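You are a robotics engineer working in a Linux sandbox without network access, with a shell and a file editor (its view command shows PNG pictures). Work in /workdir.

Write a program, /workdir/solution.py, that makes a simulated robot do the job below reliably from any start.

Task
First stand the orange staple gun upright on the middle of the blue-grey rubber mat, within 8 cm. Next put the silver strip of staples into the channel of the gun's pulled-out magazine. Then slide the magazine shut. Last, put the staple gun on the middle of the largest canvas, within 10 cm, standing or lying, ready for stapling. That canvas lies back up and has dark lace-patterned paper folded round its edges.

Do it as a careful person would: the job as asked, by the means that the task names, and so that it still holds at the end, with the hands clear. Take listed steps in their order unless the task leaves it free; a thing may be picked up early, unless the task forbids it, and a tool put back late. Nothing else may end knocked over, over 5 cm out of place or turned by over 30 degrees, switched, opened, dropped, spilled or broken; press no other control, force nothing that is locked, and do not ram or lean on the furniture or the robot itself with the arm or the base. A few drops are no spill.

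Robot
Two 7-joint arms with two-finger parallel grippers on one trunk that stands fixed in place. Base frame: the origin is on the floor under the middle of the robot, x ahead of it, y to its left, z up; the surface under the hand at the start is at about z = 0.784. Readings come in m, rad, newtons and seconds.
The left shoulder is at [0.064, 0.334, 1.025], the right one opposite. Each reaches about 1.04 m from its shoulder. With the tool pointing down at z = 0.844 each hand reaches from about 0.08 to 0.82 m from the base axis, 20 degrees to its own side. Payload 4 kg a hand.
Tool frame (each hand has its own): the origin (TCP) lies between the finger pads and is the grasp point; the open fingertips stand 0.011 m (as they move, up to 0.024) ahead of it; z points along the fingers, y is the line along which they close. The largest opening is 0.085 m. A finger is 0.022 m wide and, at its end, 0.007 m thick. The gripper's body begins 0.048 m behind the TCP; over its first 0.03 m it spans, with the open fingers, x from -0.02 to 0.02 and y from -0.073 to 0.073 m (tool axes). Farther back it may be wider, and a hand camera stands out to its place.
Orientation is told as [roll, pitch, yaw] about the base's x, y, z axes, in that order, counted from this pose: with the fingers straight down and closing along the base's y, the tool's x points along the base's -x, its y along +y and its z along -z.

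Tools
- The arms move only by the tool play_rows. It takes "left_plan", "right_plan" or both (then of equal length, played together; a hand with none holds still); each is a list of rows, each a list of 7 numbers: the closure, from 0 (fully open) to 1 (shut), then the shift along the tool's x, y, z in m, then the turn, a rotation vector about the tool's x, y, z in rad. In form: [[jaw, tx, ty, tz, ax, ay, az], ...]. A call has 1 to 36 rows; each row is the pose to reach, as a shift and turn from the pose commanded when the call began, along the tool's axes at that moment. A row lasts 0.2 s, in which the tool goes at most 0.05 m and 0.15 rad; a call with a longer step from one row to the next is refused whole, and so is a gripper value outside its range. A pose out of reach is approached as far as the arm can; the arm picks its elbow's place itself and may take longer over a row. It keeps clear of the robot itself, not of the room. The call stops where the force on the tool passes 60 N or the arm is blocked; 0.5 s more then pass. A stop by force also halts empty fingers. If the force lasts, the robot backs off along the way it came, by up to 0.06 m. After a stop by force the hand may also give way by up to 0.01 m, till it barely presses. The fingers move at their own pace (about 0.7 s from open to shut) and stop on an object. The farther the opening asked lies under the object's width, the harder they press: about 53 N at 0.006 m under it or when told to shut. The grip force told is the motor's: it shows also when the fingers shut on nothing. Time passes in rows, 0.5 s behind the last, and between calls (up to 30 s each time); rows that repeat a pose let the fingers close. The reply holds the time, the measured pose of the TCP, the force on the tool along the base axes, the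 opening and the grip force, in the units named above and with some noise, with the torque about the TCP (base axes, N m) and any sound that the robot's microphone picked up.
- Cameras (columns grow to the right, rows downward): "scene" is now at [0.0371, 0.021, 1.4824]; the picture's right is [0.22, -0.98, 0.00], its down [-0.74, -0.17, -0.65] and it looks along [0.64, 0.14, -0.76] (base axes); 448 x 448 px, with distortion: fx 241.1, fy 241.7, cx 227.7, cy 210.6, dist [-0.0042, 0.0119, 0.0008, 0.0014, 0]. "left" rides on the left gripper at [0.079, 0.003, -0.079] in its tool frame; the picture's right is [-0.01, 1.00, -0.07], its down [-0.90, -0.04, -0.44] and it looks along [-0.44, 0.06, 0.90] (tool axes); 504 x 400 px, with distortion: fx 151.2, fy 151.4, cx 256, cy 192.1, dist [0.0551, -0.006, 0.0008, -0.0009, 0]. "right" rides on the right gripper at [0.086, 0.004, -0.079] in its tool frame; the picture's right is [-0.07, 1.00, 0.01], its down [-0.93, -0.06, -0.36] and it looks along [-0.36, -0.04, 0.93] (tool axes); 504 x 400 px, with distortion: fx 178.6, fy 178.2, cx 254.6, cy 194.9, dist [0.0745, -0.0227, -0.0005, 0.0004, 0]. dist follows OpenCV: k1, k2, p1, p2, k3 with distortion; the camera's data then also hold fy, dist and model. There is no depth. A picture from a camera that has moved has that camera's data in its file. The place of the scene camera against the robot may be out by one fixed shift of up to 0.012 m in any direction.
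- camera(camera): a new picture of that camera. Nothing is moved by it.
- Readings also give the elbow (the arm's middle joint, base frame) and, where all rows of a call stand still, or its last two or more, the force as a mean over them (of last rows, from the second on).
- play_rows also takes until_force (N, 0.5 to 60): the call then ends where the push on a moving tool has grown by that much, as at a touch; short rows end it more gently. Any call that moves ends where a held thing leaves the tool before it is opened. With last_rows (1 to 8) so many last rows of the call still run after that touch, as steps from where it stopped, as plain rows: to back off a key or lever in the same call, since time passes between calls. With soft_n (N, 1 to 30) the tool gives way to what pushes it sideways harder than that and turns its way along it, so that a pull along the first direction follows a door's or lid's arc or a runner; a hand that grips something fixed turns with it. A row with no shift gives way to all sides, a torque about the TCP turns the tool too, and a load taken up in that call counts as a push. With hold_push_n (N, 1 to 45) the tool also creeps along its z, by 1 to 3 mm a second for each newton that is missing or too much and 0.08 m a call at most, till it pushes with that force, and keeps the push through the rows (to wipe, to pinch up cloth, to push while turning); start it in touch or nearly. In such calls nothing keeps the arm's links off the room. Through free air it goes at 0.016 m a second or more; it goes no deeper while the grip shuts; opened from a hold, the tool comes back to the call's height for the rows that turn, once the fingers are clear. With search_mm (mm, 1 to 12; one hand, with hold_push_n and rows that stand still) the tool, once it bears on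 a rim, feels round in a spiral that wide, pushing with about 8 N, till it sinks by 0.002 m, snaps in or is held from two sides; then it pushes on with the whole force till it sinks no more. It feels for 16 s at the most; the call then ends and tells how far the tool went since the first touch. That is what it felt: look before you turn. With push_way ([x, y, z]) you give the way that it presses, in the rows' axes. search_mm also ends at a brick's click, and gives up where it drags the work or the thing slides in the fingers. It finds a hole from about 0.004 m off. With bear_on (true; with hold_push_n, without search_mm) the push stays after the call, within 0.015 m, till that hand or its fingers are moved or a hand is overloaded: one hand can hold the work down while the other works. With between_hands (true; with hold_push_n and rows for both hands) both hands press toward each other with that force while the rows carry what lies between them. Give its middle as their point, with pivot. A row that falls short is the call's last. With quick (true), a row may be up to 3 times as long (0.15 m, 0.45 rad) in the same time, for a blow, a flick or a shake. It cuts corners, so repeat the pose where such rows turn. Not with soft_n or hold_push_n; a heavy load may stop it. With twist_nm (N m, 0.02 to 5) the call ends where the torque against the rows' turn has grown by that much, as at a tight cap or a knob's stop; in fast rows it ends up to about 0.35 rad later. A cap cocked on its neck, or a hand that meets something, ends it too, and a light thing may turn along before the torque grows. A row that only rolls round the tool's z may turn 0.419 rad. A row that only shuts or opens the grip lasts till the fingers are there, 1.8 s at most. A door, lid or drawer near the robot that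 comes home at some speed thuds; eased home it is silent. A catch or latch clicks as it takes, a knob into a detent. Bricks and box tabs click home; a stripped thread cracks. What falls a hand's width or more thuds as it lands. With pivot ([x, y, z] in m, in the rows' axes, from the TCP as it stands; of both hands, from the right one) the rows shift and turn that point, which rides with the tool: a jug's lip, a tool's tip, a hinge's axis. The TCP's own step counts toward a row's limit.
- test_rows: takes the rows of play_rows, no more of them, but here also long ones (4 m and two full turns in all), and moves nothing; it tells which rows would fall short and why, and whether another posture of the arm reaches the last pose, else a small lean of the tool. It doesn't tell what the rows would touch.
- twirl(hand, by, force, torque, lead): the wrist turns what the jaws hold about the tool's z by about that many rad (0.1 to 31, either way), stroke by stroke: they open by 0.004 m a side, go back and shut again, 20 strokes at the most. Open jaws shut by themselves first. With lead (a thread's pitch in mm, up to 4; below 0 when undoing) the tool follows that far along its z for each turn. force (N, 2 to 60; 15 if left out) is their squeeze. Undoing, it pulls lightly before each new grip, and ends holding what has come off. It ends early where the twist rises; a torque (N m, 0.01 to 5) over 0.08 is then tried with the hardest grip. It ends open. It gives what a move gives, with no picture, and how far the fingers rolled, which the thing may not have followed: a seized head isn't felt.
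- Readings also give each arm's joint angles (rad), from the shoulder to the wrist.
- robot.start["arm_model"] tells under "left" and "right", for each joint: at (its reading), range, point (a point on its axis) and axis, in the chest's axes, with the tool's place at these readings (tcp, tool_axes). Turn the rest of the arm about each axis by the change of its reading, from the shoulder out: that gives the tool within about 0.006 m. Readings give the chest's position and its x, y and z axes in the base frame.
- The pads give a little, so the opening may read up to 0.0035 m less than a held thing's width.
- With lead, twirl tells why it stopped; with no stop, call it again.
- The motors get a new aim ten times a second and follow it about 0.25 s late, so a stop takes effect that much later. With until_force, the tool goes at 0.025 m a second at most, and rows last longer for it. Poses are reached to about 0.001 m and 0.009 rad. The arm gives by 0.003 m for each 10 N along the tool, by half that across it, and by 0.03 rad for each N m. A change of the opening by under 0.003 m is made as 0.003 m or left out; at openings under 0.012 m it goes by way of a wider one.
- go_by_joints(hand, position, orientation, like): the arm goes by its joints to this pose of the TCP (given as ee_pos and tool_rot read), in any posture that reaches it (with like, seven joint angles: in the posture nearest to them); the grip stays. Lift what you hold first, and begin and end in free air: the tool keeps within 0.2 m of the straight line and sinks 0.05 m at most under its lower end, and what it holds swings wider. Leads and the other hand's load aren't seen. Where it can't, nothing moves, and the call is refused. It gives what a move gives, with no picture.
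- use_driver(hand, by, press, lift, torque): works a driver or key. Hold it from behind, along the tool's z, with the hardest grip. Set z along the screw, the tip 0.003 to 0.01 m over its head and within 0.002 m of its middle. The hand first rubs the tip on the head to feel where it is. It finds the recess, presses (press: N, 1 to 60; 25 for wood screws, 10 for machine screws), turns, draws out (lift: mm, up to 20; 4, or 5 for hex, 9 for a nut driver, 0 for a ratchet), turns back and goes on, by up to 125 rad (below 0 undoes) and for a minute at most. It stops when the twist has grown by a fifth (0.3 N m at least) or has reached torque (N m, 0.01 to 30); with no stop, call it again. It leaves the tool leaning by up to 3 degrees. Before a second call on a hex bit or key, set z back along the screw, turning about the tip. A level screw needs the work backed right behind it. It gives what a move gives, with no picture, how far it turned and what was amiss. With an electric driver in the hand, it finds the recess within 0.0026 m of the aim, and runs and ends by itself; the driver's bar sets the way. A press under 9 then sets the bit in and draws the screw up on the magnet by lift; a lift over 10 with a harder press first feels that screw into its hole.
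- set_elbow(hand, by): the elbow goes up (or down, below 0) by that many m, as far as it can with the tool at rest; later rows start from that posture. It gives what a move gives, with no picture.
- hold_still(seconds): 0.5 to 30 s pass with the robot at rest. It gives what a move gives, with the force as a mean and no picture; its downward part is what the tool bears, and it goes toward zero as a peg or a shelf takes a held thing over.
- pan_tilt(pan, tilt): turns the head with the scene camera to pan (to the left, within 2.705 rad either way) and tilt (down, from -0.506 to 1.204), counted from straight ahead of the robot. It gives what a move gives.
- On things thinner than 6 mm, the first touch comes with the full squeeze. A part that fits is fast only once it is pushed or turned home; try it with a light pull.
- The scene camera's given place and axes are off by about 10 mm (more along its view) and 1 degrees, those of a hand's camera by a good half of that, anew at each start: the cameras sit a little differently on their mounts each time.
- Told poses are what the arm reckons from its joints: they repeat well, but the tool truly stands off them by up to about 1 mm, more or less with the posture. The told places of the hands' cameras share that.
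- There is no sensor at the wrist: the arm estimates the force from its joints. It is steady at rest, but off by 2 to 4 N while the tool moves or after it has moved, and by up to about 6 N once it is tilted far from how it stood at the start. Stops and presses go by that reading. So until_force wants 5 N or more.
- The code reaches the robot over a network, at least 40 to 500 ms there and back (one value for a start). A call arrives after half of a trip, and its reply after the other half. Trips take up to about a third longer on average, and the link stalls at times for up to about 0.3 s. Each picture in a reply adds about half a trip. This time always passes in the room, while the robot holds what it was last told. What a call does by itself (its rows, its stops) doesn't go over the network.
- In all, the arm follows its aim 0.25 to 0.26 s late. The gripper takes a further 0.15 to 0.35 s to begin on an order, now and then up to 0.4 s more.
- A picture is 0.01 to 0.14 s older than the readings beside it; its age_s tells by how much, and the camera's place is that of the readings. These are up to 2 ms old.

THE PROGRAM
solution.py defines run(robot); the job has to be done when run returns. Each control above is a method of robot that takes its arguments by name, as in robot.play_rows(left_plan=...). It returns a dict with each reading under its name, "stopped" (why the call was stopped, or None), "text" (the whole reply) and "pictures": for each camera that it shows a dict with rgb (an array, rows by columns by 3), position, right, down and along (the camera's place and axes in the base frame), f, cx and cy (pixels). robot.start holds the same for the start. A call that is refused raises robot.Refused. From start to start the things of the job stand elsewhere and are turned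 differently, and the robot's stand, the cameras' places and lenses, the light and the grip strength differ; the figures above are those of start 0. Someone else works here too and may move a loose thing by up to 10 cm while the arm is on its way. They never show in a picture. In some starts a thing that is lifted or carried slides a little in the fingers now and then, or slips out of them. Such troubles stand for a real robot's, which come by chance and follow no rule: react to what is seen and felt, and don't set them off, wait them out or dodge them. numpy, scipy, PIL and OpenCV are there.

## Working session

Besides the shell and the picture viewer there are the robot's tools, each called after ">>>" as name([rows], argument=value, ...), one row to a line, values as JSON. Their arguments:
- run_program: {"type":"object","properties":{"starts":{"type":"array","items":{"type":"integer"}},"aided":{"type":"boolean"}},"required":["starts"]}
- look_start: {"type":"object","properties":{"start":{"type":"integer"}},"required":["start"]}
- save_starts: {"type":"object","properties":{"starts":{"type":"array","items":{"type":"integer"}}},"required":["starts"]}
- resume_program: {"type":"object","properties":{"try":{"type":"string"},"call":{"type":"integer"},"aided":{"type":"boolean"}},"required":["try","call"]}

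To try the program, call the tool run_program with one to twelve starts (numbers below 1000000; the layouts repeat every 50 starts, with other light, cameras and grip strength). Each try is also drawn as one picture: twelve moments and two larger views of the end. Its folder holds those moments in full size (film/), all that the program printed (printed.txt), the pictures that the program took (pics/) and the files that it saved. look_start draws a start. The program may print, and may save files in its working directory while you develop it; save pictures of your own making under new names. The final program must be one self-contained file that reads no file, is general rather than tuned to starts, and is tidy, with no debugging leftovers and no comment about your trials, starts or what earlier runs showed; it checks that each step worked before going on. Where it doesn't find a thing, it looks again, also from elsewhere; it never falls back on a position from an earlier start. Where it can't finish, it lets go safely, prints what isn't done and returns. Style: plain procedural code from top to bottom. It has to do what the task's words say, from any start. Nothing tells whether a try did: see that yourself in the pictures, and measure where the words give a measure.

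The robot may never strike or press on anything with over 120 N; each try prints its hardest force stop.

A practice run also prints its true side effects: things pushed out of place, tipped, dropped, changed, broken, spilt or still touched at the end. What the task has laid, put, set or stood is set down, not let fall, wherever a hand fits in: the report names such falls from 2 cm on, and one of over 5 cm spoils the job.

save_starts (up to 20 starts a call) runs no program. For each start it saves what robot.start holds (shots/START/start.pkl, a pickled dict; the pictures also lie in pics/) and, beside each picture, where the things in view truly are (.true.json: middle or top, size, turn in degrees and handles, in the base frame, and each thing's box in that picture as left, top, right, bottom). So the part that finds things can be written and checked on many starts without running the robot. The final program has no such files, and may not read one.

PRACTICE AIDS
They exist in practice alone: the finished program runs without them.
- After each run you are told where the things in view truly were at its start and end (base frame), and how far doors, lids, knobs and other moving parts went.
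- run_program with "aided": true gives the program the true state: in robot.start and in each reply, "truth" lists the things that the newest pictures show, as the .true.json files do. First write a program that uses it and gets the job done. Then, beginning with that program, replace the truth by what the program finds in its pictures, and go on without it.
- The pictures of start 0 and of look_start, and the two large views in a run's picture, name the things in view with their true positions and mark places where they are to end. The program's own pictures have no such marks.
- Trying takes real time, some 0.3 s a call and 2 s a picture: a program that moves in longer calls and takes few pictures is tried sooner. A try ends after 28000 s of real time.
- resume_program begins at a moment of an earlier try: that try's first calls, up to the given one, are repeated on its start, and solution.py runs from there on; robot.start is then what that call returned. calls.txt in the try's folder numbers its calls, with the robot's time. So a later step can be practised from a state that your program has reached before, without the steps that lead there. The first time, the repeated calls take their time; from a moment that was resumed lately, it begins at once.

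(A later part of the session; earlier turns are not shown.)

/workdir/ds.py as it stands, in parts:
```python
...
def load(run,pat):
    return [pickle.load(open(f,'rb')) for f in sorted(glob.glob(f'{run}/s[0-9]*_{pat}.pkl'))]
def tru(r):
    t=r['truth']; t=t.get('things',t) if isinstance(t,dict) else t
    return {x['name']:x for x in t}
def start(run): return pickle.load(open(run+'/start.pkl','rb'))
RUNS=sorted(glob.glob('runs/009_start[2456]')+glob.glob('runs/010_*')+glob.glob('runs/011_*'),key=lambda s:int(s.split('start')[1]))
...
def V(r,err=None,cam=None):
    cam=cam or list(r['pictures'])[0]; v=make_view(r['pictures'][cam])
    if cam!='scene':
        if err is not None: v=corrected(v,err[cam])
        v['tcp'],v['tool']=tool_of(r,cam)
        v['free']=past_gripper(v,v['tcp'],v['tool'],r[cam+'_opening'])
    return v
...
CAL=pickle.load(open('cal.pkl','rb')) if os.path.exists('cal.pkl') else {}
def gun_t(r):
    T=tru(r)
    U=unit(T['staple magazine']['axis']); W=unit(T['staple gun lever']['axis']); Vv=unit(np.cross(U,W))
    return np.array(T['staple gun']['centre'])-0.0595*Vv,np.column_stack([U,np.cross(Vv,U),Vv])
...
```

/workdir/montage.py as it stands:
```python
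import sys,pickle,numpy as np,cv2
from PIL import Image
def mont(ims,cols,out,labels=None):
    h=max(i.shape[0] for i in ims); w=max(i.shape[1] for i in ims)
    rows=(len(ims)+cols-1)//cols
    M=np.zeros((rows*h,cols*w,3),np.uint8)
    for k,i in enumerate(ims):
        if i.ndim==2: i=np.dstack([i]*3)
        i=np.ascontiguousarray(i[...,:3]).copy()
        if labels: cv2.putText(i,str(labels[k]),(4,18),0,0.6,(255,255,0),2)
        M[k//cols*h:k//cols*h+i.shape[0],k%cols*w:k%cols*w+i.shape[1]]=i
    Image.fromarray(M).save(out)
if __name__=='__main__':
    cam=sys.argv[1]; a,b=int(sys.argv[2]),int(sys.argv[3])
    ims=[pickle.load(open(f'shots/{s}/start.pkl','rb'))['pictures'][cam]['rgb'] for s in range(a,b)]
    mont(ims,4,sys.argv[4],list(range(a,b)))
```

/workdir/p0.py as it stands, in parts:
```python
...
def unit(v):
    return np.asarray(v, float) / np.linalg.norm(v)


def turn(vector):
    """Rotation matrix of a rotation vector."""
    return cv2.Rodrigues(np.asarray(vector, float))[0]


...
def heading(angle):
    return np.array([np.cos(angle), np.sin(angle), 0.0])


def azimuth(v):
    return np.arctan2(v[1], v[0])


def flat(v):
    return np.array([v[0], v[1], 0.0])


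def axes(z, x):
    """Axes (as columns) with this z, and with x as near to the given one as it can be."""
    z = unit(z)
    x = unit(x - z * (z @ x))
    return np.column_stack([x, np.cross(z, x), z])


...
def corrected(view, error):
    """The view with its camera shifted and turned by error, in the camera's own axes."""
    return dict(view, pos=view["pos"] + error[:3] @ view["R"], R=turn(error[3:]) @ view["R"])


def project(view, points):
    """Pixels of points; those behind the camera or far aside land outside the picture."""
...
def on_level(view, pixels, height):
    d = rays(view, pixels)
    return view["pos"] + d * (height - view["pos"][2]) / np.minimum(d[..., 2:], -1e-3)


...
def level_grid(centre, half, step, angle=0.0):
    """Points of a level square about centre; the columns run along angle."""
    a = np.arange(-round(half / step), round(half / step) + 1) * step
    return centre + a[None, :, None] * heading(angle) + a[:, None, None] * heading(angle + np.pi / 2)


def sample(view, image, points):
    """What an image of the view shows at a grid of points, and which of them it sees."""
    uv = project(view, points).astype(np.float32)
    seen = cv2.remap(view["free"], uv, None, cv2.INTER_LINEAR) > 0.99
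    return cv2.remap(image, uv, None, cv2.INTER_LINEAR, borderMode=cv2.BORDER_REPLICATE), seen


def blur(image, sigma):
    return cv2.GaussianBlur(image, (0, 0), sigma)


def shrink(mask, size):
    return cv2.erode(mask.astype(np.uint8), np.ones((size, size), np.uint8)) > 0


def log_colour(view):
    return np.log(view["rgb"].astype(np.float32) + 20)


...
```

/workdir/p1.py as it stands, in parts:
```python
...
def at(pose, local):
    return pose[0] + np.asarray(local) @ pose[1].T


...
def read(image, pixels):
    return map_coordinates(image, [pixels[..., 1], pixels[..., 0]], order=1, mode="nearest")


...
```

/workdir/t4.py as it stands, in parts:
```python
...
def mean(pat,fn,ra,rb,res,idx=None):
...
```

```bash
cd /workdir && cat > t9.py <<'EOF'
from ds import *
rng=np.random.default_rng(0)
def vp(at_,dist,az,tilt):
    x=heading(np.radians(az)); t=np.radians(tilt); R=axes(-np.cos(t)*Z+np.sin(t)*x,x)
    return np.array([*at_,0.784])-R@(np.array([0.08,0,-0.078])+dist*unit([-0.14,0,1])),R
def sim(sets):
    E=[];N=[]
    for run in RUNS[:8]:
        b=V(load(run,'L')[0]); eye=(b['pos']-b['tcp'])@b['tool']; Rc=b['R']@b['tool']
        P=[vp(*s) for s in sets]; mk=lambda p,R: dict(b,pos=p+R@eye,R=Rc@R.T)
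        vs=[mk(*p) for p in P]; G=level_grid(np.array([*np.mean([s[0] for s in sets],0),0.784]),0.28,0.04).reshape(-1,3); G=G[G[:,0]>0.28]
        see=[sample(v,v['free'],G[None])[1][0]&(np.linalg.norm(G-v['pos'],axis=1)<1.7*(v['pos'][2]-0.784)) for v in vs]
        for k in range(4):
            tv=[mk(p+rng.normal(0,0.0004,3),turn(rng.normal(0,0.001,3))@R) for p,R in P]
            M=[(i,j,project(tv[i],G[see[i]&see[j]]+rng.normal(0,0.0004,((see[i]&see[j]).sum(),3))),project(tv[j],G[see[i]&see[j]])) for i in range(len(vs)) for j in range(i)]
            def f(x):
                w=[corrected(v,x[:6]) for v in vs]
                return np.concatenate([(on_level(w[i],a,0.784+x[6])-on_level(w[j],c,0.784+x[6]))[:,:2] for i,j,a,c in M]).ravel()
            x=least_squares(f,np.zeros(7),x_scale=0.01,max_nfev=4).x; N.append(len(f(x))/2)
            q=Rc@(np.array([0,0,0.03])-eye); E.append(np.r_[(x[:3]+turn(x[3:6]).T@q-q)@Rc*1000,np.degrees(x[3:6]@Rc),x[6]*1000])
    print('n %d'%np.mean(N),'rms tip',np.round(np.sqrt(np.mean(np.square(E),0)),2),[np.round(p[0],2).tolist() for p in P])
c=np.array([0.49,-0.23])
sim([(c,.24,80,0),(c,.24,0,25),(c,.22,0,-15),(c,.22,-80,15)])
sim([(c+[0,.06],.30,70,0),(c+[.08,0],.26,0,25),(c+[0,-.06],.2,0,-15),(c,.28,-80,12)])
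sim([(c+[0.03,.09],.30,80,20),(c+[.12,0],.30,0,30),(c+[-.02,-.08],.2,0,-15),(c+[0,0.06],.2,-60,-10),(c,.28,-80,12)])
sim([(c+[0.03,.09],.32,80,15),(c+[0,-.1],.2,80,0),(c+[.12,0],.30,0,30),(c+[-.02,0.08],.2,0,-15),(c,.28,-80,12)])
print('left')
sim([([0.45,0.17],0.25,-80,0),([0.36,0.28],0.25,0,-15),([0.58,0.25],0.25,0,25),([0.45,0.2],0.25,90,-15),([0.42,0.38],0.25,90,20)])
sim([([0.45,0.12],0.32,-80,15),([0.42,0.3],0.2,-80,0),([0.36,0.25],0.25,0,-15),([0.58,0.25],0.28,0,30),([0.45,0.2],0.2,90,-10),([0.42,0.36],0.28,90,20)])
EOF
python3 t9.py
```

```text
n 436 rms tip [0.94 0.43 6.3  0.06 0.09 0.26 0.98] [[0.48, -0.28, 0.94], [0.38, -0.23, 0.91], [0.48, -0.23, 0.93], [0.48, -0.15, 0.91]]
n 494 rms tip [0.6  0.33 1.35 0.08 0.11 0.2  1.  ] [[0.48, -0.21, 1.0], [0.45, -0.23, 0.93], [0.47, -0.29, 0.91], [0.48, -0.15, 0.97]]
n 719 rms tip [0.29 0.35 0.73 0.08 0.06 0.2  1.21] [[0.5, -0.25, 0.98], [0.47, -0.23, 0.95], [0.45, -0.31, 0.91], [0.47, -0.14, 0.91], [0.48, -0.15, 0.97]]
n 731 rms tip [0.41 0.31 0.93 0.06 0.08 0.11 1.37] [[0.5, -0.23, 1.01], [0.48, -0.38, 0.9], [0.47, -0.23, 0.95], [0.45, -0.15, 0.91], [0.48, -0.15, 0.97]]
left
n 588 rms tip [0.6  0.26 0.74 0.05 0.05 0.12 1.95] [[0.44, 0.21, 0.95], [0.36, 0.28, 0.96], [0.47, 0.25, 0.92], [0.45, 0.2, 0.96], [0.42, 0.28, 0.93]]
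n 891 rms tip [0.26 0.22 0.58 0.04 0.06 0.11 1.25] [[0.43, 0.21, 1.01], [0.41, 0.35, 0.9], [0.36, 0.25, 0.96], [0.44, 0.25, 0.94], [0.45, 0.17, 0.91], [0.42, 0.25, 0.96]]
```

```bash
cd /workdir && cat > t10.py <<'EOF'
from ds import *
ims=[];names=[]
for run in RUNS[:16]:
    T=tru(start(run)); c=np.array(T['large canvas']['centre'])+0.008*Z
    for pat in ('scene','C'):
        v=V(load(run,pat)[0],CAL[run]); im,seen=sample(v,v['rgb'],level_grid(c,0.24,0.0026,-np.pi/2)[::-1]); ims.append(im); names.append(run[14:]+pat)
mont(ims,8,'v/a.png',names)
EOF
rm v/a.png; python3 t10.py
```

```text
(no output)
```

View /workdir/v/a.png

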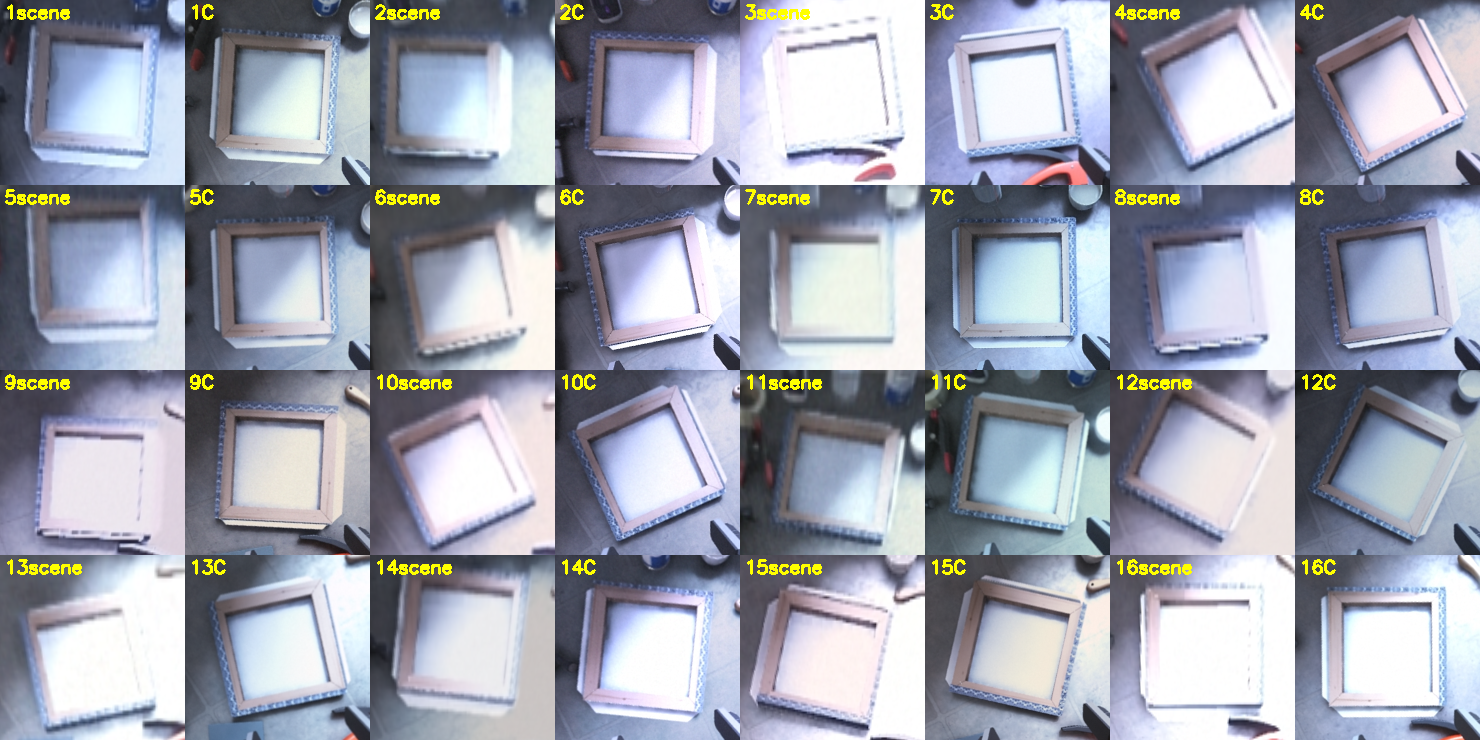

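```bash
cd /workdir && cat > p2.py <<'EOF'


# ---------------------------------------------------------------- finding the mat, the canvas and the strip

MAT_EDGES = [(0.155, 0.075, 1)]
CANVAS_EDGES = [(0.115, 0.115, 1), (0.152, 0.152, -1)]


def slopes(image):
    return [cv2.Sobel(image, cv2.CV_32F, dx, 1 - dx, scale=1 / 8) for dx in (1, 0)]


def line_kernel(size, step, start, end):
    """Filter that averages along a line whose ends are given from the kernel's middle."""
    kernel = np.zeros((size, size), np.uint8)
    a, b = (tuple(int(round(16 * (k / step + size // 2))) for k in p[:2]) for p in (start, end))
    cv2.line(kernel, a, b, 255, 1, cv2.LINE_AA, 4)
    return kernel.astype(np.float32) / kernel.sum()


def sides(half_length, half_width, angle):
    """(outward normal, start, end) of a rectangle's sides about its middle, the long ones first."""
    a, b = heading(angle), heading(angle + np.pi / 2)
    return [(s * n, s * n * out - along, s * n * out + along)
            for n, out, along in ((b, half_width, a * half_length), (a, half_length, b * half_width)) for s in (1, -1)]


def correlate(image, kernel):
    return cv2.filter2D(image.astype(np.float32), -1, kernel.astype(np.float32), borderType=cv2.BORDER_CONSTANT)


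def find_rectangle(views, centre, half, edges):
    """Best place for nested rectangles across whose edges the colour gets warmer (1) or cooler (-1) outward."""
    step = 0.004
    grid = level_grid(centre, half, step)
    total, count = 0.0, 0.0
    for view in views:
        colour = blur(log_colour(view), 1.0)
        warmth, seen = sample(view, colour[..., 0] - colour[..., 2], grid)
        slope, seen = np.array(slopes(blur(warmth, 1.2))), shrink(seen, 5)
        total = total + seen * slope / np.hypot(np.linalg.norm(slope, axis=0), 0.015)
        count = count + seen
    field = total / np.maximum(count, 1)
    size = 2 * int(max(np.hypot(a, b) for a, b, _ in edges) / step) + 5
    best = (None, 0.0, -1.0)
    for angle in np.radians(np.arange(0, 90 if edges[0][0] == edges[0][1] else 180, 2)):
        lines = [(sign * n, np.linalg.norm(p - q), line_kernel(size, step, p, q))
                 for a, b, sign in edges for n, p, q in sides(a, b, angle)]
        score = sum(correlate(field[k], sum(n[k] * length * line for n, length, line in lines)) for k in (0, 1))
        _, top, _, (col, row) = cv2.minMaxLoc(score / sum(line[1] for line in lines))
        best = max(best, (grid[row, col], angle, top), key=lambda found: found[2])
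    return best
EOF
echo "exec(open('/workdir/p2.py').read())" >> ds.py
cat > t11.py <<'EOF'
from ds import *
def ang(a,b,m): return (np.degrees(a)-b+m/2)%m-m/2
for run in RUNS:
    T=tru(start(run)); z=CAL[run]['rightz']; o=run[9:]
    L,R,C,S=[[V(r,CAL[run]) for r in load(run,p)] for p in ('L','R','C','scene')]; t=time.time()
    for vs in (L+R,S[:1]):
        p,a,s=find_rectangle(vs,np.array([0.45,0.03,z+0.006]),0.45,MAT_EDGES); m=T['silicone iron rest']; o+=' M%s %.0f %.2f'%(np.round((p-m['centre'])[:2]*1000),ang(a,m['yaw']+90,180),s)
    for vs in (C,S[:1]+R):
        p,a,s=find_rectangle(vs,np.array([0.8,0.0,z+0.016]),0.5,CANVAS_EDGES); m=T['large canvas']; o+=' C%s %.0f %.2f'%(np.round((p-m['centre'])[:2]*1000),ang(a,m['yaw'],90),s)
    print(o,'%.1f'%(time.time()-t))
ims=[];names=[]
for run in RUNS[:14]:
    for r in load(run,'L')+load(run,'strip[12]')[-2:]+load(run,'scene')[:1]*(1+2*(run[-3:]=='t11')):
        s=tru(r).get('strip of staples',tru(start(run))['strip of staples']); v=V(r,CAL[run]); im,seen=sample(v,v['rgb'],level_grid(np.array(s['centre'])+0.004*Z,0.047,0.0005,np.radians(s['yaw']+90))[50:-50]); ims.append(im); names.append(run[14:])
mont(ims,8,'v/a.png',names)
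EOF
rm v/a.png; python3 t11.py
```

```text
start1 M[-4. -1.] -2 0.86 M[ 0. -1.] -2 0.89 C[-2.  6.] 0 0.59 C[14.  2.] 0 0.66 1.2
start2 M[0. 2.] -1 0.91 M[ 8. 38.] 1 0.88 C[-12.  -6.] -1 0.70 C[-8. 42.] 1 0.65 1.2
start3 M[0. 1.] 0 0.79 M[  4. -15.] 0 0.82 C[16. 13.] 1 0.33 C[228. 469.] 11 0.30 1.2
start4 M[-7. -2.] -1 0.73 M[  1. -26.] -1 0.85 C[3. 0.] 1 0.53 C[ 27. -36.] -1 0.55 1.2
start5 M[-7.  1.] 1 0.66 M[17. -7.] -1 0.82 C[-2.  7.] -1 0.67 C[42. -5.] -1 0.72 1.2
start6 M[-5.  1.] -2 0.64 M[-5.  5.] 0 0.87 C[-11.  -8.] 1 0.68 C[-19.  -4.] 1 0.61 1.2
start7 M[ 2. -2.] 0 0.95 M[-6. -6.] 0 0.91 C[-7. -2.] -1 0.55 C[-7.  6.] -1 0.33 1.2
start8 M[0. 1.] 1 0.94 M[-20.   9.] -1 0.87 C[-10.  -9.] 0 0.66 C[-14.  -9.] 0 0.47 1.2
start9 M[-2.  0.] -1 0.91 M[-26. -12.] -1 0.90 C[-12.  -5.] 1 0.65 C[192. 323.] -5 0.30 1.2
start10 M[3. 1.] 0 0.94 M[-17.  13.] 0 0.90 C[ 4. -1.] -1 0.49 C[216. 127.] 7 0.29 1.2
start11 M[-2.  2.] 1 0.91 M[-14.  -6.] -1 0.91 C[  2. -15.] 1 0.62 C[-26. -23.] 1 0.43 1.2
start12 M[1. 2.] -1 0.89 M[ 5. 22.] -1 0.91 C[ -1. -14.] 0 0.58 C[23. 14.] 2 0.55 1.2
start13 M[-2. -4.] 0 0.92 M[-30.   8.] 0 0.88 C[ 2. -5.] 6 0.38 C[-30.  -1.] 0 0.28 1.2
start14 M[ 1. -2.] -1 0.88 M[21.  2.] -1 0.89 C[-3.  5.] 0 0.64 C[37.  9.] 0 0.57 1.2
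start15 M[4. 0.] 1 0.82 M[-20.  16.] -1 0.92 C[-13.   0.] 0 0.31 C[-17.  28.] -2 0.42 1.2
start16 M[ 1. -1.] -1 0.93 M[  9. -13.] -1 0.91 C[-3. -0.] 0 0.50 C[5. 8.] -2 0.42 1.2
start17 M[3. 1.] 0 0.89 M[-5. 21.] 0 0.87 C[-11.  -4.] 1 0.68 C[-15.  20.] 1 0.30 1.2
start18 M[2. 4.] 1 0.85 M[2. 8.] -1 0.80 C[-1.  6.] 0 0.60 C[-1. 14.] 0 0.54 1.2
start19 M[2. 2.] 0 0.86 M[-14. -14.] 0 0.79 C[-3.  5.] 0 0.70 C[-7. -7.] 0 0.53 1.2
start20 M[-2.  4.] 0 0.76 M[22. 16.] 0 0.85 C[-1.  3.] 0 0.62 C[27. 35.] 0 0.43 1.2
start21 M[-2. -2.] 1 0.92 M[6. 2.] -1 0.88 C[ 8. -7.] -1 0.36 C[20. -3.] -1 0.46 1.2
start22 M[-4.  1.] 1 0.87 M[-4. 13.] 1 0.88 C[ -1. -17.] -1 0.41 C[15.  7.] 3 0.48 1.2
```

View /workdir/v/a.png

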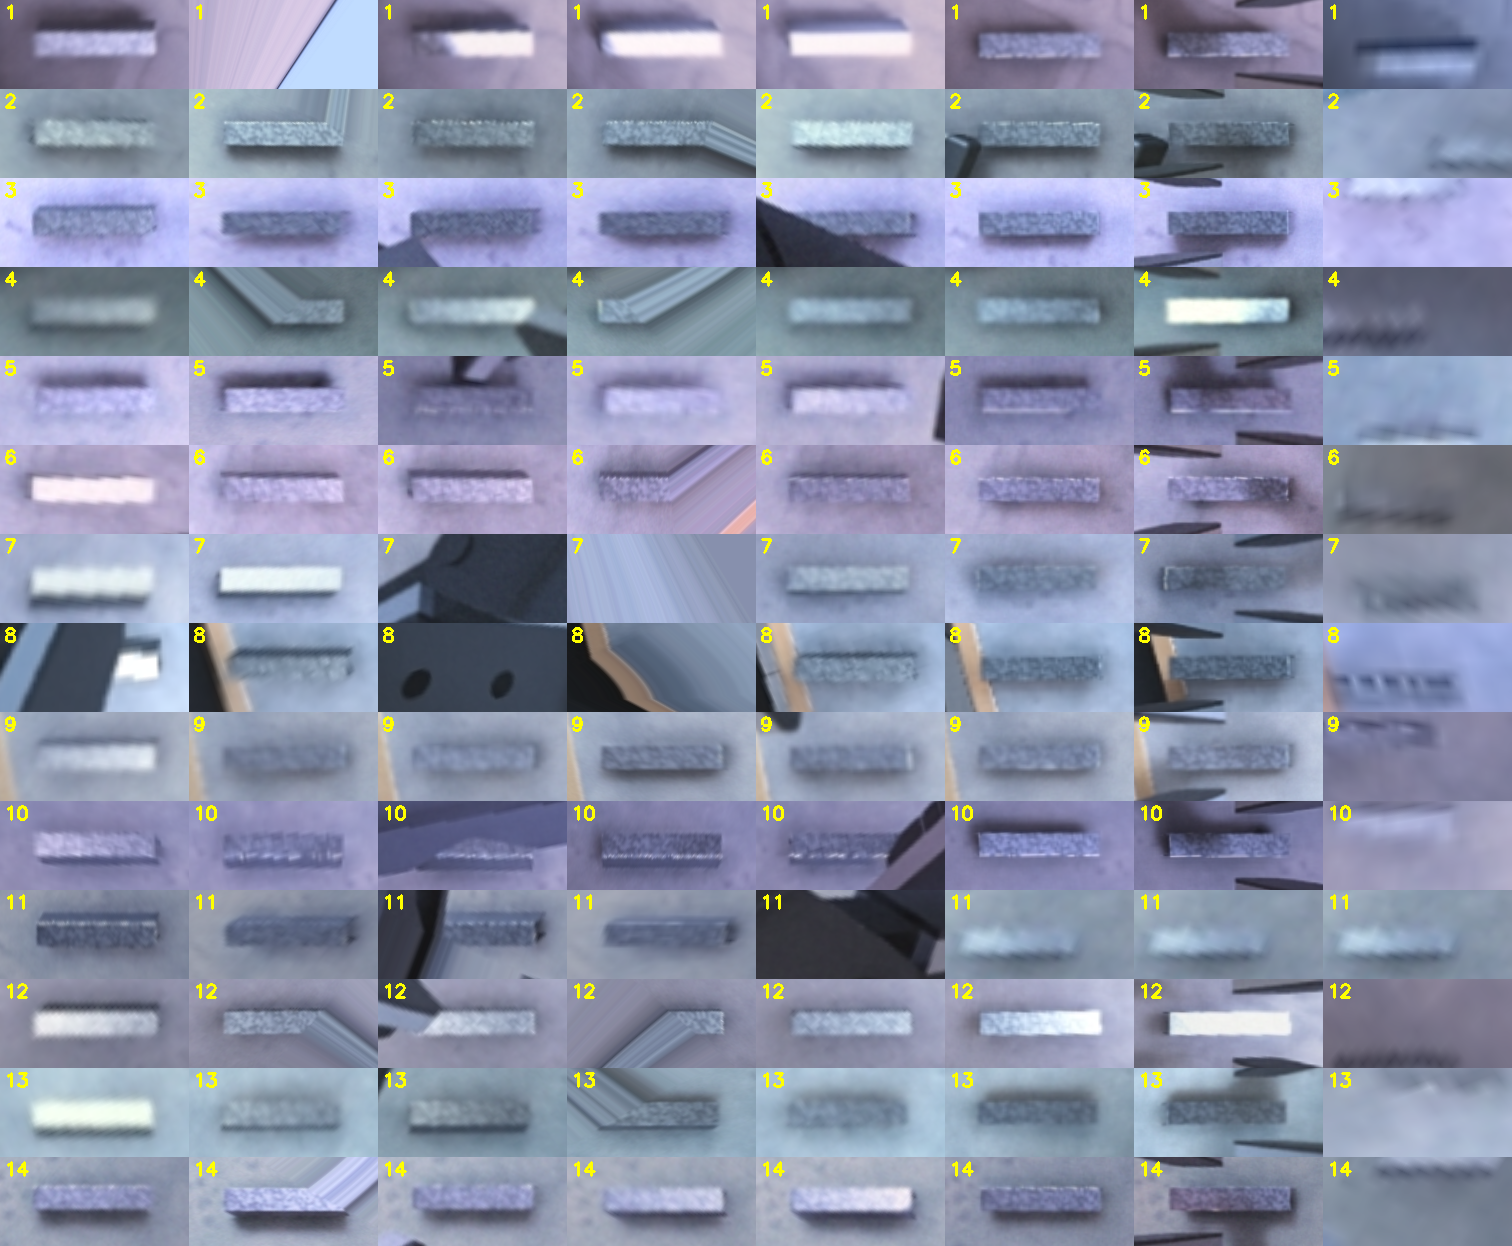

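```bash
cd /workdir && python3 - <<'EOF'
s=open('p2.py').read()
s=s.replace("def find_rectangle(views, centre, half, edges):","def find_rectangle(views, centre, half, edges, blue):").replace("colour[..., 0] - colour[..., 2], grid","colour[..., 0] - blue * colour[..., 2], grid")
s+='''

def sharp_edges(views, grid):
    """Strength (xx, xy, yy), from 0 to 1, of the sharp edges that the views show on a level grid."""
    step = np.linalg.norm(grid[0, 1] - grid[0, 0])
    total, weights = 0.0, 0.0
    for view in views:
        grey, seen = sample(view, log_colour(view).mean(-1), grid)
        seen = shrink(seen, 5)
        gx, gy = slopes((blur(grey, 0.0007 / step) - 0.9 * blur(grey, 0.0025 / step)) * 0.001 / step)
        size = np.hypot(gx, gy)
        floor = max(0.008, 5 * np.median(size[seen])) if seen.any() else 1.0
        weight = seen * (0.25 / np.linalg.norm(grid - view["pos"], axis=-1)) ** 3
        total = total + weight * np.array([gx * gx, gx * gy, gy * gy]) / (size ** 2 + floor ** 2)
        weights = weights + weight
    return total / (weights + 0.05)


def find_strips(views, centre, half, step, angles, count=1):
    """The places (middle of the top, angle, score) most like a bar of the strip's size that lies by itself."""
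    grid = level_grid(centre, half + 0.05, step)
    xx, xy, yy = sharp_edges(views, grid)
    size = 2 * int(0.055 / step) + 1
    scores = []
    for angle in angles:
        a, b = heading(angle), heading(angle + np.pi / 2)
        across, lengthwise = (n[0] ** 2 * xx + 2 * n[0] * n[1] * xy + n[1] ** 2 * yy for n in (b, a))
        outline = [line_kernel(size, step, p, q) for _, p, q in sides(0.03, 0.0056, angle)]
        one, other = (correlate(across, line) for line in outline[:2])
        ends = correlate(lengthwise, outline[2] + outline[3]) / 2
        beyond = [correlate(across, sum(line_kernel(size, step, s * 0.036 * a + w * b, s * 0.052 * a + w * b)
                                        for w in (-0.0056, 0.0056))) / 2 for s in (1, -1)]
        beside = correlate(xx + yy, sum(line_kernel(size, step, p, q) for _, p, q in sides(0.03, 0.018, angle)[:2])) / 2
        scores.append((one + other) / 4 + np.minimum(one, other) / 2 + ends / 2 - np.maximum(*beyond) - beside)
    best, which = np.max(scores, 0), np.argmax(scores, 0)
    best[np.abs(grid - centre).max(-1) > half] = -1
    found = []
    for _ in range(count):
        _, top, _, (col, row) = cv2.minMaxLoc(best)
        found.append((grid[row, col], angles[which[row, col]], top))
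        cv2.circle(best, (col, row), int(0.035 / step), -1, -1)
    return found
'''
open('p2.py','w').write(s)
EOF
cat > t12.py <<'EOF'
from ds import *
def ang(a,b,m): return (np.degrees(a)-b+m/2)%m-m/2
A=np.radians(np.arange(0,180,4)); ims=[];names=[]
for run in RUNS:
    T=tru(start(run)); z=CAL[run]['leftz']; o=run[14:]; t=time.time()
    for pat,half in (('L',0.32),('strip1',0.12),('strip2',0.02)):
        rs=load(run,pat)[-1 if pat!='L' else 0:]
        if not rs: continue
        m=tru(rs[0]).get('strip of staples',T['strip of staples']); c=np.array([0.5,0.28,z+0.008]) if pat=='L' else flat(m['centre'])+(z+.008)*Z
        F=find_strips([V(r,CAL[run]) for r in rs],c,half,0.0012 if pat=='L' else 0.001,A,2); p,a,s=F[0]
        o+=' |%s %.0f %.2f/%.2f'%(np.round((p-m['centre'])[:2]*1000),ang(a,m['yaw']+90,180),s,F[1][2])
    C=[V(r,CAL[run]) for r in load(run,'C')]
    for E,b in (([(0.113,0.113,1)],1.6),([(0.113,0.113,1),(0.147,0.147,-1)],1.3)):
        p,a,s=find_rectangle(C,np.array([0.8,0.0,z+0.014]),0.5,E,b); m=T['large canvas']; o+=' C%s %.0f %.2f'%(np.round((p-m['centre'])[:2]*1000),ang(a,m['yaw'],90),s)
    print(o,'%.1f'%(time.time()-t))
    if run<'runs/010': continue
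    for r in load(run,'gunL2')+load(run,'ch[124]'):
        v=V(r,CAL[run]); g=gun_t(r); im,_=sample(v,v['rgb'],level_grid(at(g,[0.145,0,0.011]),0.069,0.00037,azimuth(g[1][:,0]))[140:-140]); ims.append(im); names.append(run[14:])
mont(ims,4,'v/a.png',names)
EOF
rm v/a.png; python3 t12.py
```

```text
Traceback (most recent call last):
  File "/workdir/t12.py", line 10, in <module>
    F=find_strips([V(r,CAL[run]) for r in rs],c,half,0.0012 if pat=='L' else 0.001,A,2); p,a,s=F[0]
  File "<string>", line 74, in find_strips
  File "<string>", line 62, in sharp_edges
  File "<string>", line 10, in slopes
cv2.error: OpenCV(4.12.0) /io/opencv/modules/imgproc/src/filter.simd.hpp:3096: error: (-213:The function/feature is not implemented) Unsupported combination of buffer format (=6), and destination format (=5) in function 'getLinearColumnFilter'
```

View /workdir/v/a.png

```text
The path /workdir/v/a.png does not exist. Please provide a valid path.
```

```bash
cd /workdir && sed -i 's/cv2.Sobel(image, cv2.CV_32F,/cv2.Sobel(image, -1,/' p2.py && python3 t12.py
```

```text
1 |[-1.  0.] 0 0.75/0.43 |[1. 0.] 0 0.87/0.31 |[0. 4.] 0 0.80/-1.00 C[-6. -2.] 0 0.90 C[-2.  2.] 0 0.78 5.4
2 |[0. 0.] 2 0.78/0.37 |[0. 0.] -2 0.50/0.49 |[0. 0.] -2 0.53/-1.00 C[-8. -2.] 1 0.91 C[-4. -6.] 1 0.76 5.3
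3 |[ 0. -0.] -1 0.66/0.37 |[-1.  0.] -1 0.61/0.52 |[0. 0.] -1 0.92/-1.00 C[-40.  -3.] -1 0.51 C[20.  5.] 1 0.46 5.2
4 |[0. 0.] -1 0.82/0.39 |[1. 0.] -1 0.86/0.27 |[0. 0.] -1 1.10/-1.00 C[-9.  0.] -1 0.87 C[ 3. -4.] -1 0.73 5.1
5 |[-1. -1.] -1 0.48/0.32 |[ 0. -2.] -1 0.65/0.46 |[ 0. -1.] -1 0.78/-1.00 C[-6. -1.] -1 0.91 C[-6.  3.] -1 0.85 5.1
6 |[-0. -0.] 0 0.57/0.38 |[0. 0.] 0 0.66/0.46 |[0. 0.] 0 0.64/-1.00 C[-7.  0.] 1 0.83 C[-3. -4.] 1 0.67 5.4
7 |[ 1. -0.] 1 0.77/0.35 |[ 113. -110.] 85 0.33/0.31 |[1. 0.] 1 0.47/-1.00 C[-7. -2.] -1 0.90 C[-7.  2.] 1 0.77 5.2
8 |[1. 2.] -1 0.58/0.39 |[-1.  0.] -1 0.57/0.35 |[-2. -1.] -1 0.89/-1.00 C[-6. -1.] 0 0.91 C[-2. -1.] 0 0.73 5.3
9 |[0. 0.] 0 0.70/0.34 |[0. 0.] 0 0.47/0.45 |[0. 0.] 0 0.62/-1.00 C[-8. -1.] 1 0.90 C[-4. -1.] 1 0.69 5.4
10 |[-0. -0.] 1 0.67/0.38 |[0. 0.] 1 0.87/0.50 |[0. 3.] 1 0.80/-1.00 C[-8. -1.] -1 0.81 C[ 4. -1.] -1 0.72 5.3
11 |[-1.  1.] 1 0.63/0.44 C[-6. -3.] 1 0.93 C[ 2. -3.] 1 0.85 3.9
12 |[ 1. -0.] 1 0.95/0.33 |[0. 0.] 1 1.05/0.43 |[0. 0.] 1 0.91/-1.00 C[-9. -6.] 0 0.90 C[-1. -6.] 0 0.76 5.2
13 |[1. 0.] 1 0.62/0.40 |[1. 0.] 1 0.69/0.48 |[1. 0.] 1 0.70/-1.00 C[-6. -1.] 0 0.91 C[ 2. -5.] 0 0.65 5.2
14 |[ 2. -1.] 0 0.48/0.29 |[ 1. -1.] -4 0.59/0.31 |[ 1. -1.] 0 0.69/-1.00 C[257. -95.] 2 0.58 C[-3.  9.] 0 0.65 5.2
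15 |[1. 0.] 2 0.55/0.31 |[ 0. -1.] 2 0.55/0.31 |[ 0. -1.] -2 0.65/-1.00 C[-5. -4.] 0 0.86 C[-29.   8.] 0 0.46 5.3
16 |[0. 1.] 1 0.87/0.36 |[-1.  1.] 1 0.87/0.38 |[-1.  1.] 1 0.89/-1.00 C[-7. -4.] 0 0.64 C[-3.  4.] 0 0.67 5.2
17 |[-0.  0.] 0 0.65/0.47 |[0. 1.] 0 0.80/0.47 |[0. 0.] 0 0.94/-1.00 C[-7. -4.] -1 0.78 C[-3. -4.] 1 0.63 5.5
18 |[-0.  1.] 1 0.60/0.44 |[-1.  1.] 1 0.67/0.39 |[-2.  0.] 1 0.80/-1.00 C[-5.  2.] 0 0.91 C[-5.  2.] 0 0.82 5.5
19 |[0. 1.] -1 0.65/0.29 |[0. 0.] -1 1.03/0.36 |[1. 0.] -1 0.96/-1.00 C[-7. -7.] 0 0.60 C[-3.  5.] 0 0.73 5.5
20 |[2. 1.] 0 0.62/0.46 |[1. 1.] 0 0.96/0.16 |[1. 1.] 0 0.78/-1.00 C[-5. -1.] 0 0.86 C[-1. -1.] 0 0.77 5.2
21 |[-1. -0.] 2 0.62/0.46 |[-1.  0.] -2 0.75/0.47 |[-1.  0.] -2 0.67/-1.00 C[-4. -3.] 1 0.70 C[ 8. -3.] -1 0.61 5.0
22 |[-2.  1.] 1 0.78/0.41 |[0. 1.] 1 0.81/0.37 |[-1.  3.] 1 0.69/-1.00 C[-5. -1.] -1 0.75 C[-1. -5.] -1 0.56 5.1
```

View /workdir/v/a.png

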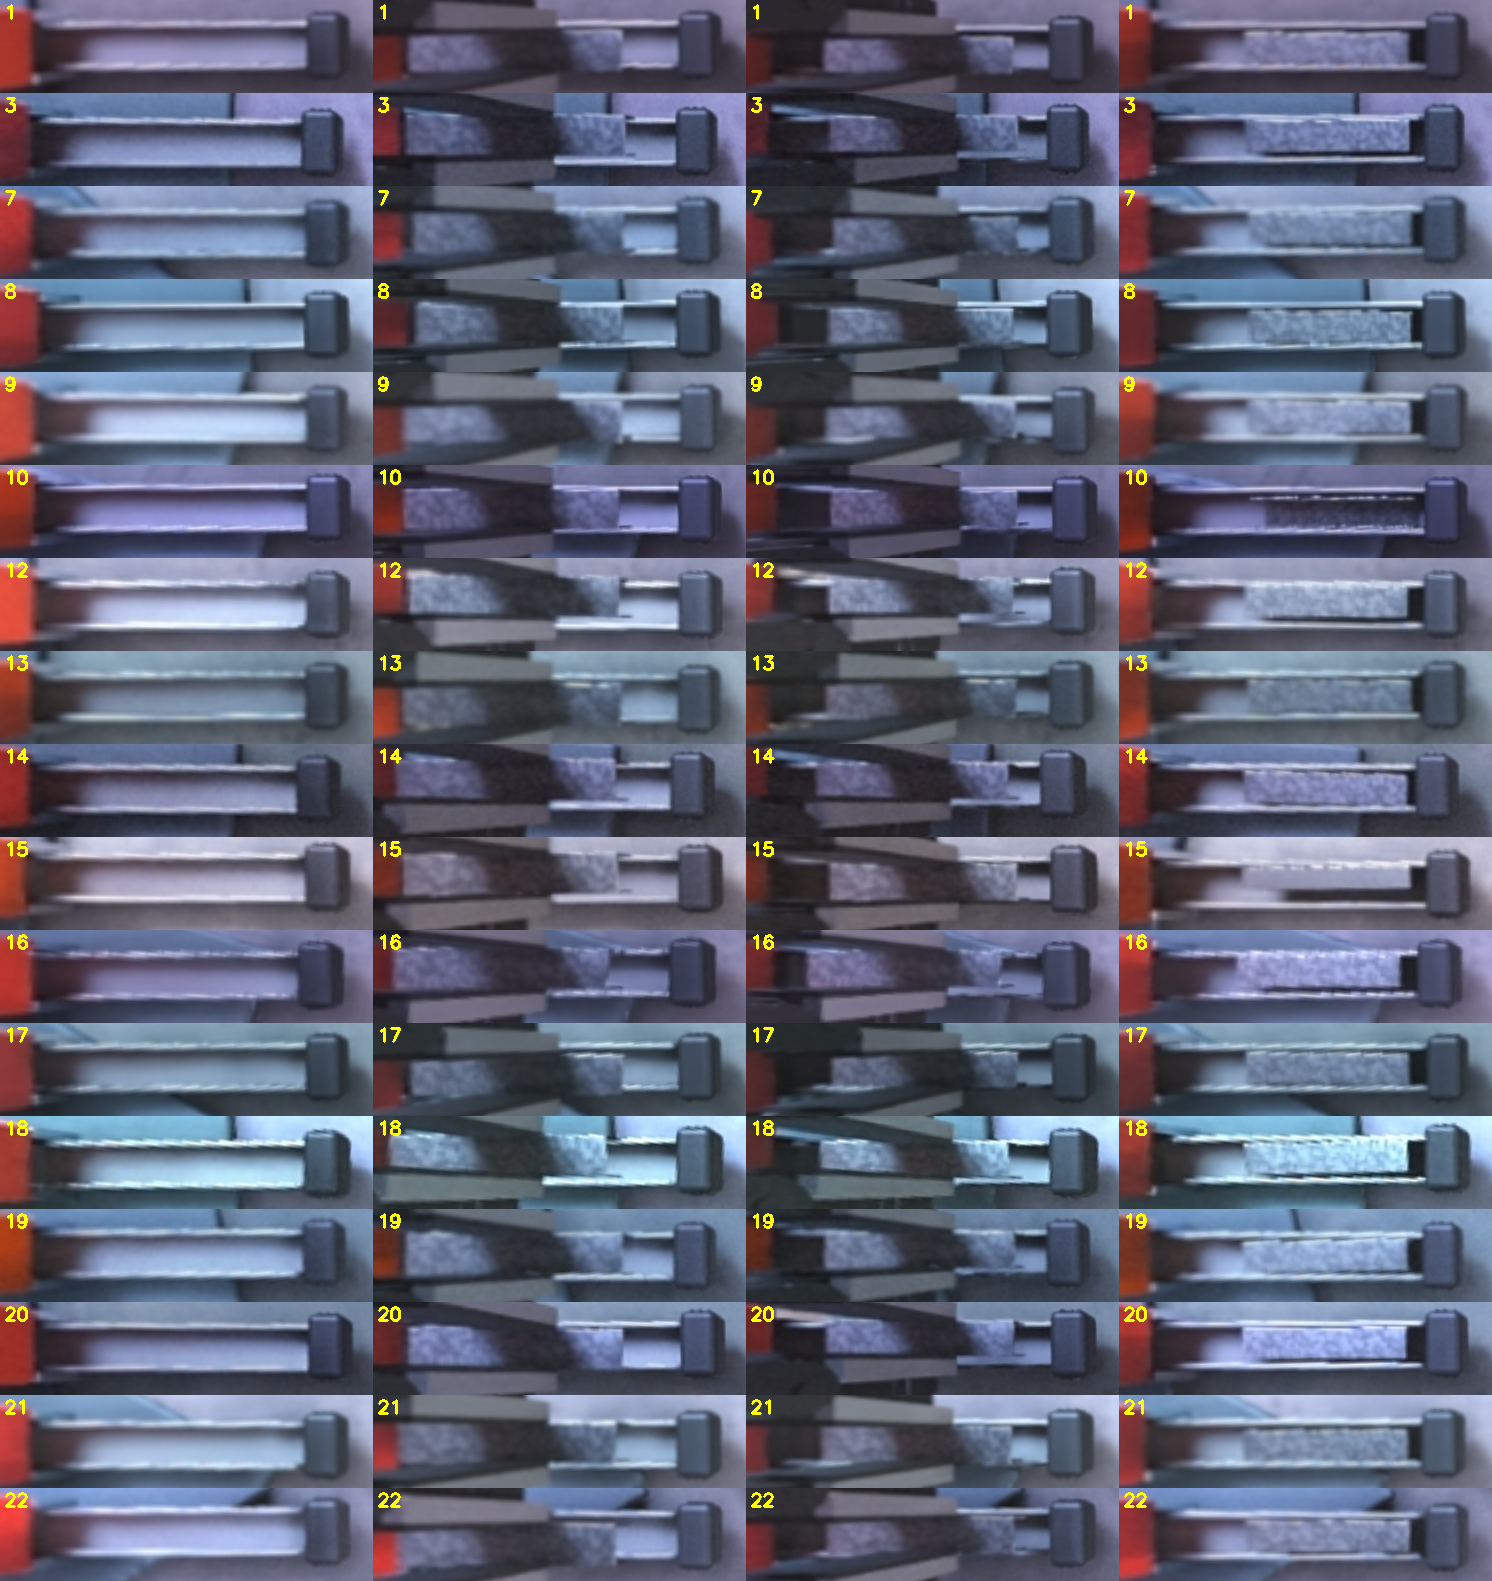

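```bash
cd /workdir && for d in runs/01[01]_*; do echo -n "${d:14} "; grep "INHAND strip" $d/printed.txt | sed -n '1p;5p' | sed -e 's/.*array//' | tr -d '\n ' ; echo; done | paste - - ; cat > t13.py <<'EOF'
from ds import *
A=np.radians(np.arange(0,180,4)); F=[]; ims=[];names=[]
def feats(views,p,angle):
    step=0.001; g=level_grid(p,0.17,step); xx,xy,yy=sharp_edges(views,g); seen=np.any([sample(v,v['free'],g)[1] for v in views],0)*1.0
    a,b=heading(angle),heading(angle+np.pi/2); ac,le=(n[0]**2*xx+2*n[0]*n[1]*xy+n[1]**2*yy for n in (b,a))
    L=lambda im,p,q: read(im,(np.linspace(p,q,30)[:,:2]/step+170)).mean()
    S=sides(0.03,0.0056,angle); e=[L(ac,p,q) for _,p,q in S[:2]]; n=[L(le,p,q) for _,p,q in S[2:]]
    be=[L(ac,s*.036*a+w*b,s*.052*a+w*b) for s in (1,-1) for w in (-.0056,.0056)]; bs=[L(xx+yy,p,q) for _,p,q in sides(.03,.018,angle)[:2]]
    ins=np.mean([L(le,-.027*a+w*b,.027*a+w*b) for w in (-.003,0,.003)]); inc=L(ac,-.027*a,.027*a)
    return [min(e),max(e),min(n),max(n),max(be),np.mean(be),np.mean(bs),ins,inc,1-min(L(seen,s*.036*a,s*.052*a) for s in (1,-1))]
for run in RUNS:
    T=tru(start(run)); z=CAL[run]['leftz']
    for pat,half in (('L',0.32),('strip1',0.15),('gunL1',0.15)):
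        rs=load(run,pat)[-1 if pat!='L' else 0:]
        if not rs: continue
        vs=[V(r,CAL[run]) for r in rs]
        m=tru(rs[0]).get('strip of staples',T['strip of staples']); c=np.array([0.5,0.28,z+0.008]) if pat=='L' else flat(vs[0]['tcp']+0.04*vs[0]['tool'][:,0])+(z+.008)*Z
        for p,a,s in find_strips(vs,c,half,0.0012,A,6)+([(flat(m['centre'])+(z+.008)*Z,np.radians(m['yaw']+90),0)] if run[-2:]=='t7' and pat=='strip1' else []):
            d=np.linalg.norm((p-m['centre'])[:2])
            if 0.006<d<0.04: continue
            F.append([d<0.006,s,pat=='L']+feats(vs,p,a))
            if d>0.04 and s>0.42:
                v=min(vs,key=lambda v:np.linalg.norm(project(v,p)-v['c']+[0,60])); ims.append(sample(v,v['rgb'],level_grid(p,0.06,0.0008,a)[30:-30])[0]); names.append(pat+' %.2f'%s)
np.save('F.npy',np.array(F,float)); mont(ims[:30],10,'v/a.png',names[:30])
F=np.array(F,float); print(np.round(np.percentile(F[F[:,0]==1,3:],[0,20,50,100],axis=0),2)); print(np.round(np.percentile(F[F[:,0]==0,3:],[50,90,100],axis=0),2))
EOF
rm v/a.png; python3 t13.py
```

```text
1 ([-0.0001,-0.0004,0.0239]),0)0.0112([-0.0003,-0.0007,0.0234]),0)0.0112	10 ([0.0003,0.0003,0.0238]),0)0.0117([-0.,-0.0003,0.0231]),0)0.0112
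3 ([0.001,0.0004,0.0238]),0)0.0113([-0.,-0.0001,0.0241]),0)0.0113	7 ([0.0003,-0.0004,0.0242]),0)0.0111([0.0022,-0.0004,0.025]),0)0.0111
8 ([-0.0006,-0.001,0.0239]),0)0.0112([0.0008,-0.0003,0.0231]),1)0.0112	9 ([0.,-0.0004,0.0236]),0)0.0112([-0.0004,0.0004,0.0231]),0)0.0112
11 	12 ([-0.0007,0.0005,0.024]),0)0.0112([-0.0006,0.0004,0.0241]),0)0.0112
13 ([0.0009,-0.0007,0.0235]),0)0.0115([0.0008,-0.0004,0.0231]),0)0.0115	14 ([0.0007,-0.0015,0.0235]),0)0.0112([0.0015,-0.0007,0.0235]),1)0.0112
15 ([0.,-0.0001,0.0248]),0)0.0112([0.0009,-0.0006,0.0248]),0)0.0112	16 ([-0.0002,0.0004,0.0237]),0)0.0113([-0.0003,0.0001,0.0232]),1)0.0113
17 ([0.0002,-0.,0.0233]),0)0.0113([-0.0001,0.0006,0.0238]),0)0.0113	18 ([-0.0005,-0.0005,0.0237]),0)0.0112([-0.0007,-0.0004,0.024]),0)0.0112
19 ([0.0002,0.0002,0.0232]),0)0.0112([0.0006,-0.0002,0.0231]),0)0.0112	20 ([-0.0005,-0.0002,0.0245]),0)0.0112([-0.0003,-0.0011,0.0249]),0)0.0112
21 ([0.0005,-0.0001,0.0237]),0)0.0113([0.0004,0.0002,0.0234]),0)0.0113	22 ([-0.0003,-0.0002,0.0244]),0)0.0113([0.0001,-0.0006,0.024]),0)0.0113
[[0.16 0.2  0.06 0.34 0.02 0.01 0.02 0.03 0.04 0.  ]
 [0.35 0.56 0.24 0.56 0.03 0.02 0.04 0.13 0.14 0.  ]
 [0.48 0.72 0.4  0.66 0.05 0.03 0.06 0.18 0.2  0.  ]
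 [0.79 0.92 0.69 0.86 0.41 0.17 0.17 0.28 0.37 0.86]]
[[0.3  0.35 0.03 0.55 0.08 0.04 0.08 0.07 0.34 0.  ]
 [0.5  0.59 0.19 0.82 0.23 0.12 0.19 0.14 0.55 0.96]
 [0.68 0.8  0.82 0.91 0.84 0.34 0.35 0.33 0.92 1.  ]]
```

View /workdir/v/a.png

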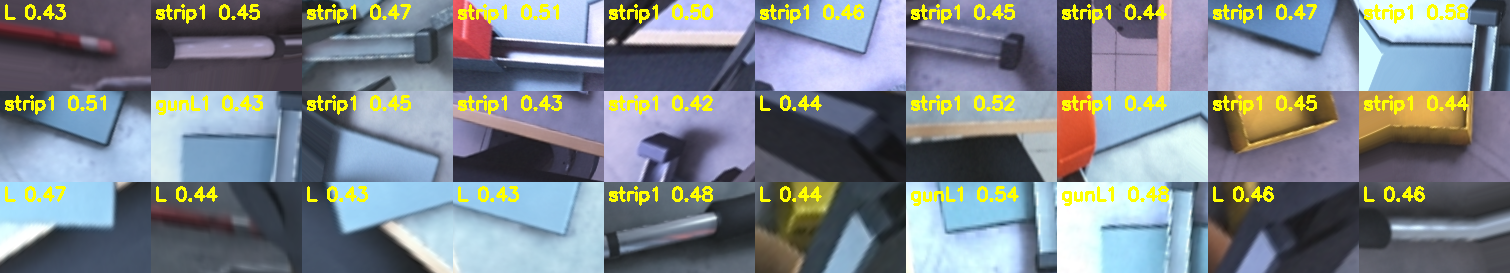

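```bash
cd /workdir && python3 - <<'EOF'
import numpy as np
from scipy.optimize import minimize
np.set_printoptions(precision=2,suppress=True,linewidth=200)
F=np.load('F.npy'); y=F[:,0]*2-1; X=F[:,3:]
w=minimize(lambda w:(np.logaddexp(0,-y*(X@w[1:]+w[0]))*(1+3*(y>0))).sum()+0.02*(w[1:]**2).sum(),np.zeros(11)).x
print('minE maxE minN maxN maxBe meanBe beside ins inc unseen',w[1:]/10,w[0]/10)
for w in (w[1:]/10,[0.4,0.6,0.8,0.2,-0.5,0,-0.7,1.2,-1.0,-0.2],[0.5,0.5,0.8,0.2,-0.5,0,-0.7,1.2,-1.0,0],[0.75,0.25,1,0,-0.5,0,-0.7,1,-1.0,0]):
    s=X@np.array(w); print(np.sort(s[y>0])[:8],np.sort(s[y<0])[-8:])
EOF
```

```text
minE maxE minN maxN maxBe meanBe beside ins inc unseen [ 0.58  0.86  0.59 -0.1  -0.96 -0.5  -1.57  1.51 -0.93 -0.49] -0.44870388556343316
[0.44 0.45 0.48 0.53 0.59 0.59 0.66 0.71] [0.36 0.36 0.38 0.42 0.43 0.43 0.45 0.45]
[0.49 0.52 0.53 0.62 0.64 0.66 0.67 0.69] [0.67 0.68 0.68 0.73 0.73 0.74 0.8  0.87]
[0.48 0.52 0.52 0.59 0.59 0.64 0.65 0.66] [0.66 0.67 0.67 0.7  0.71 0.73 0.79 0.87]
[0.37 0.38 0.39 0.41 0.44 0.44 0.48 0.48] [0.56 0.58 0.6  0.6  0.61 0.67 0.75 0.83]
```

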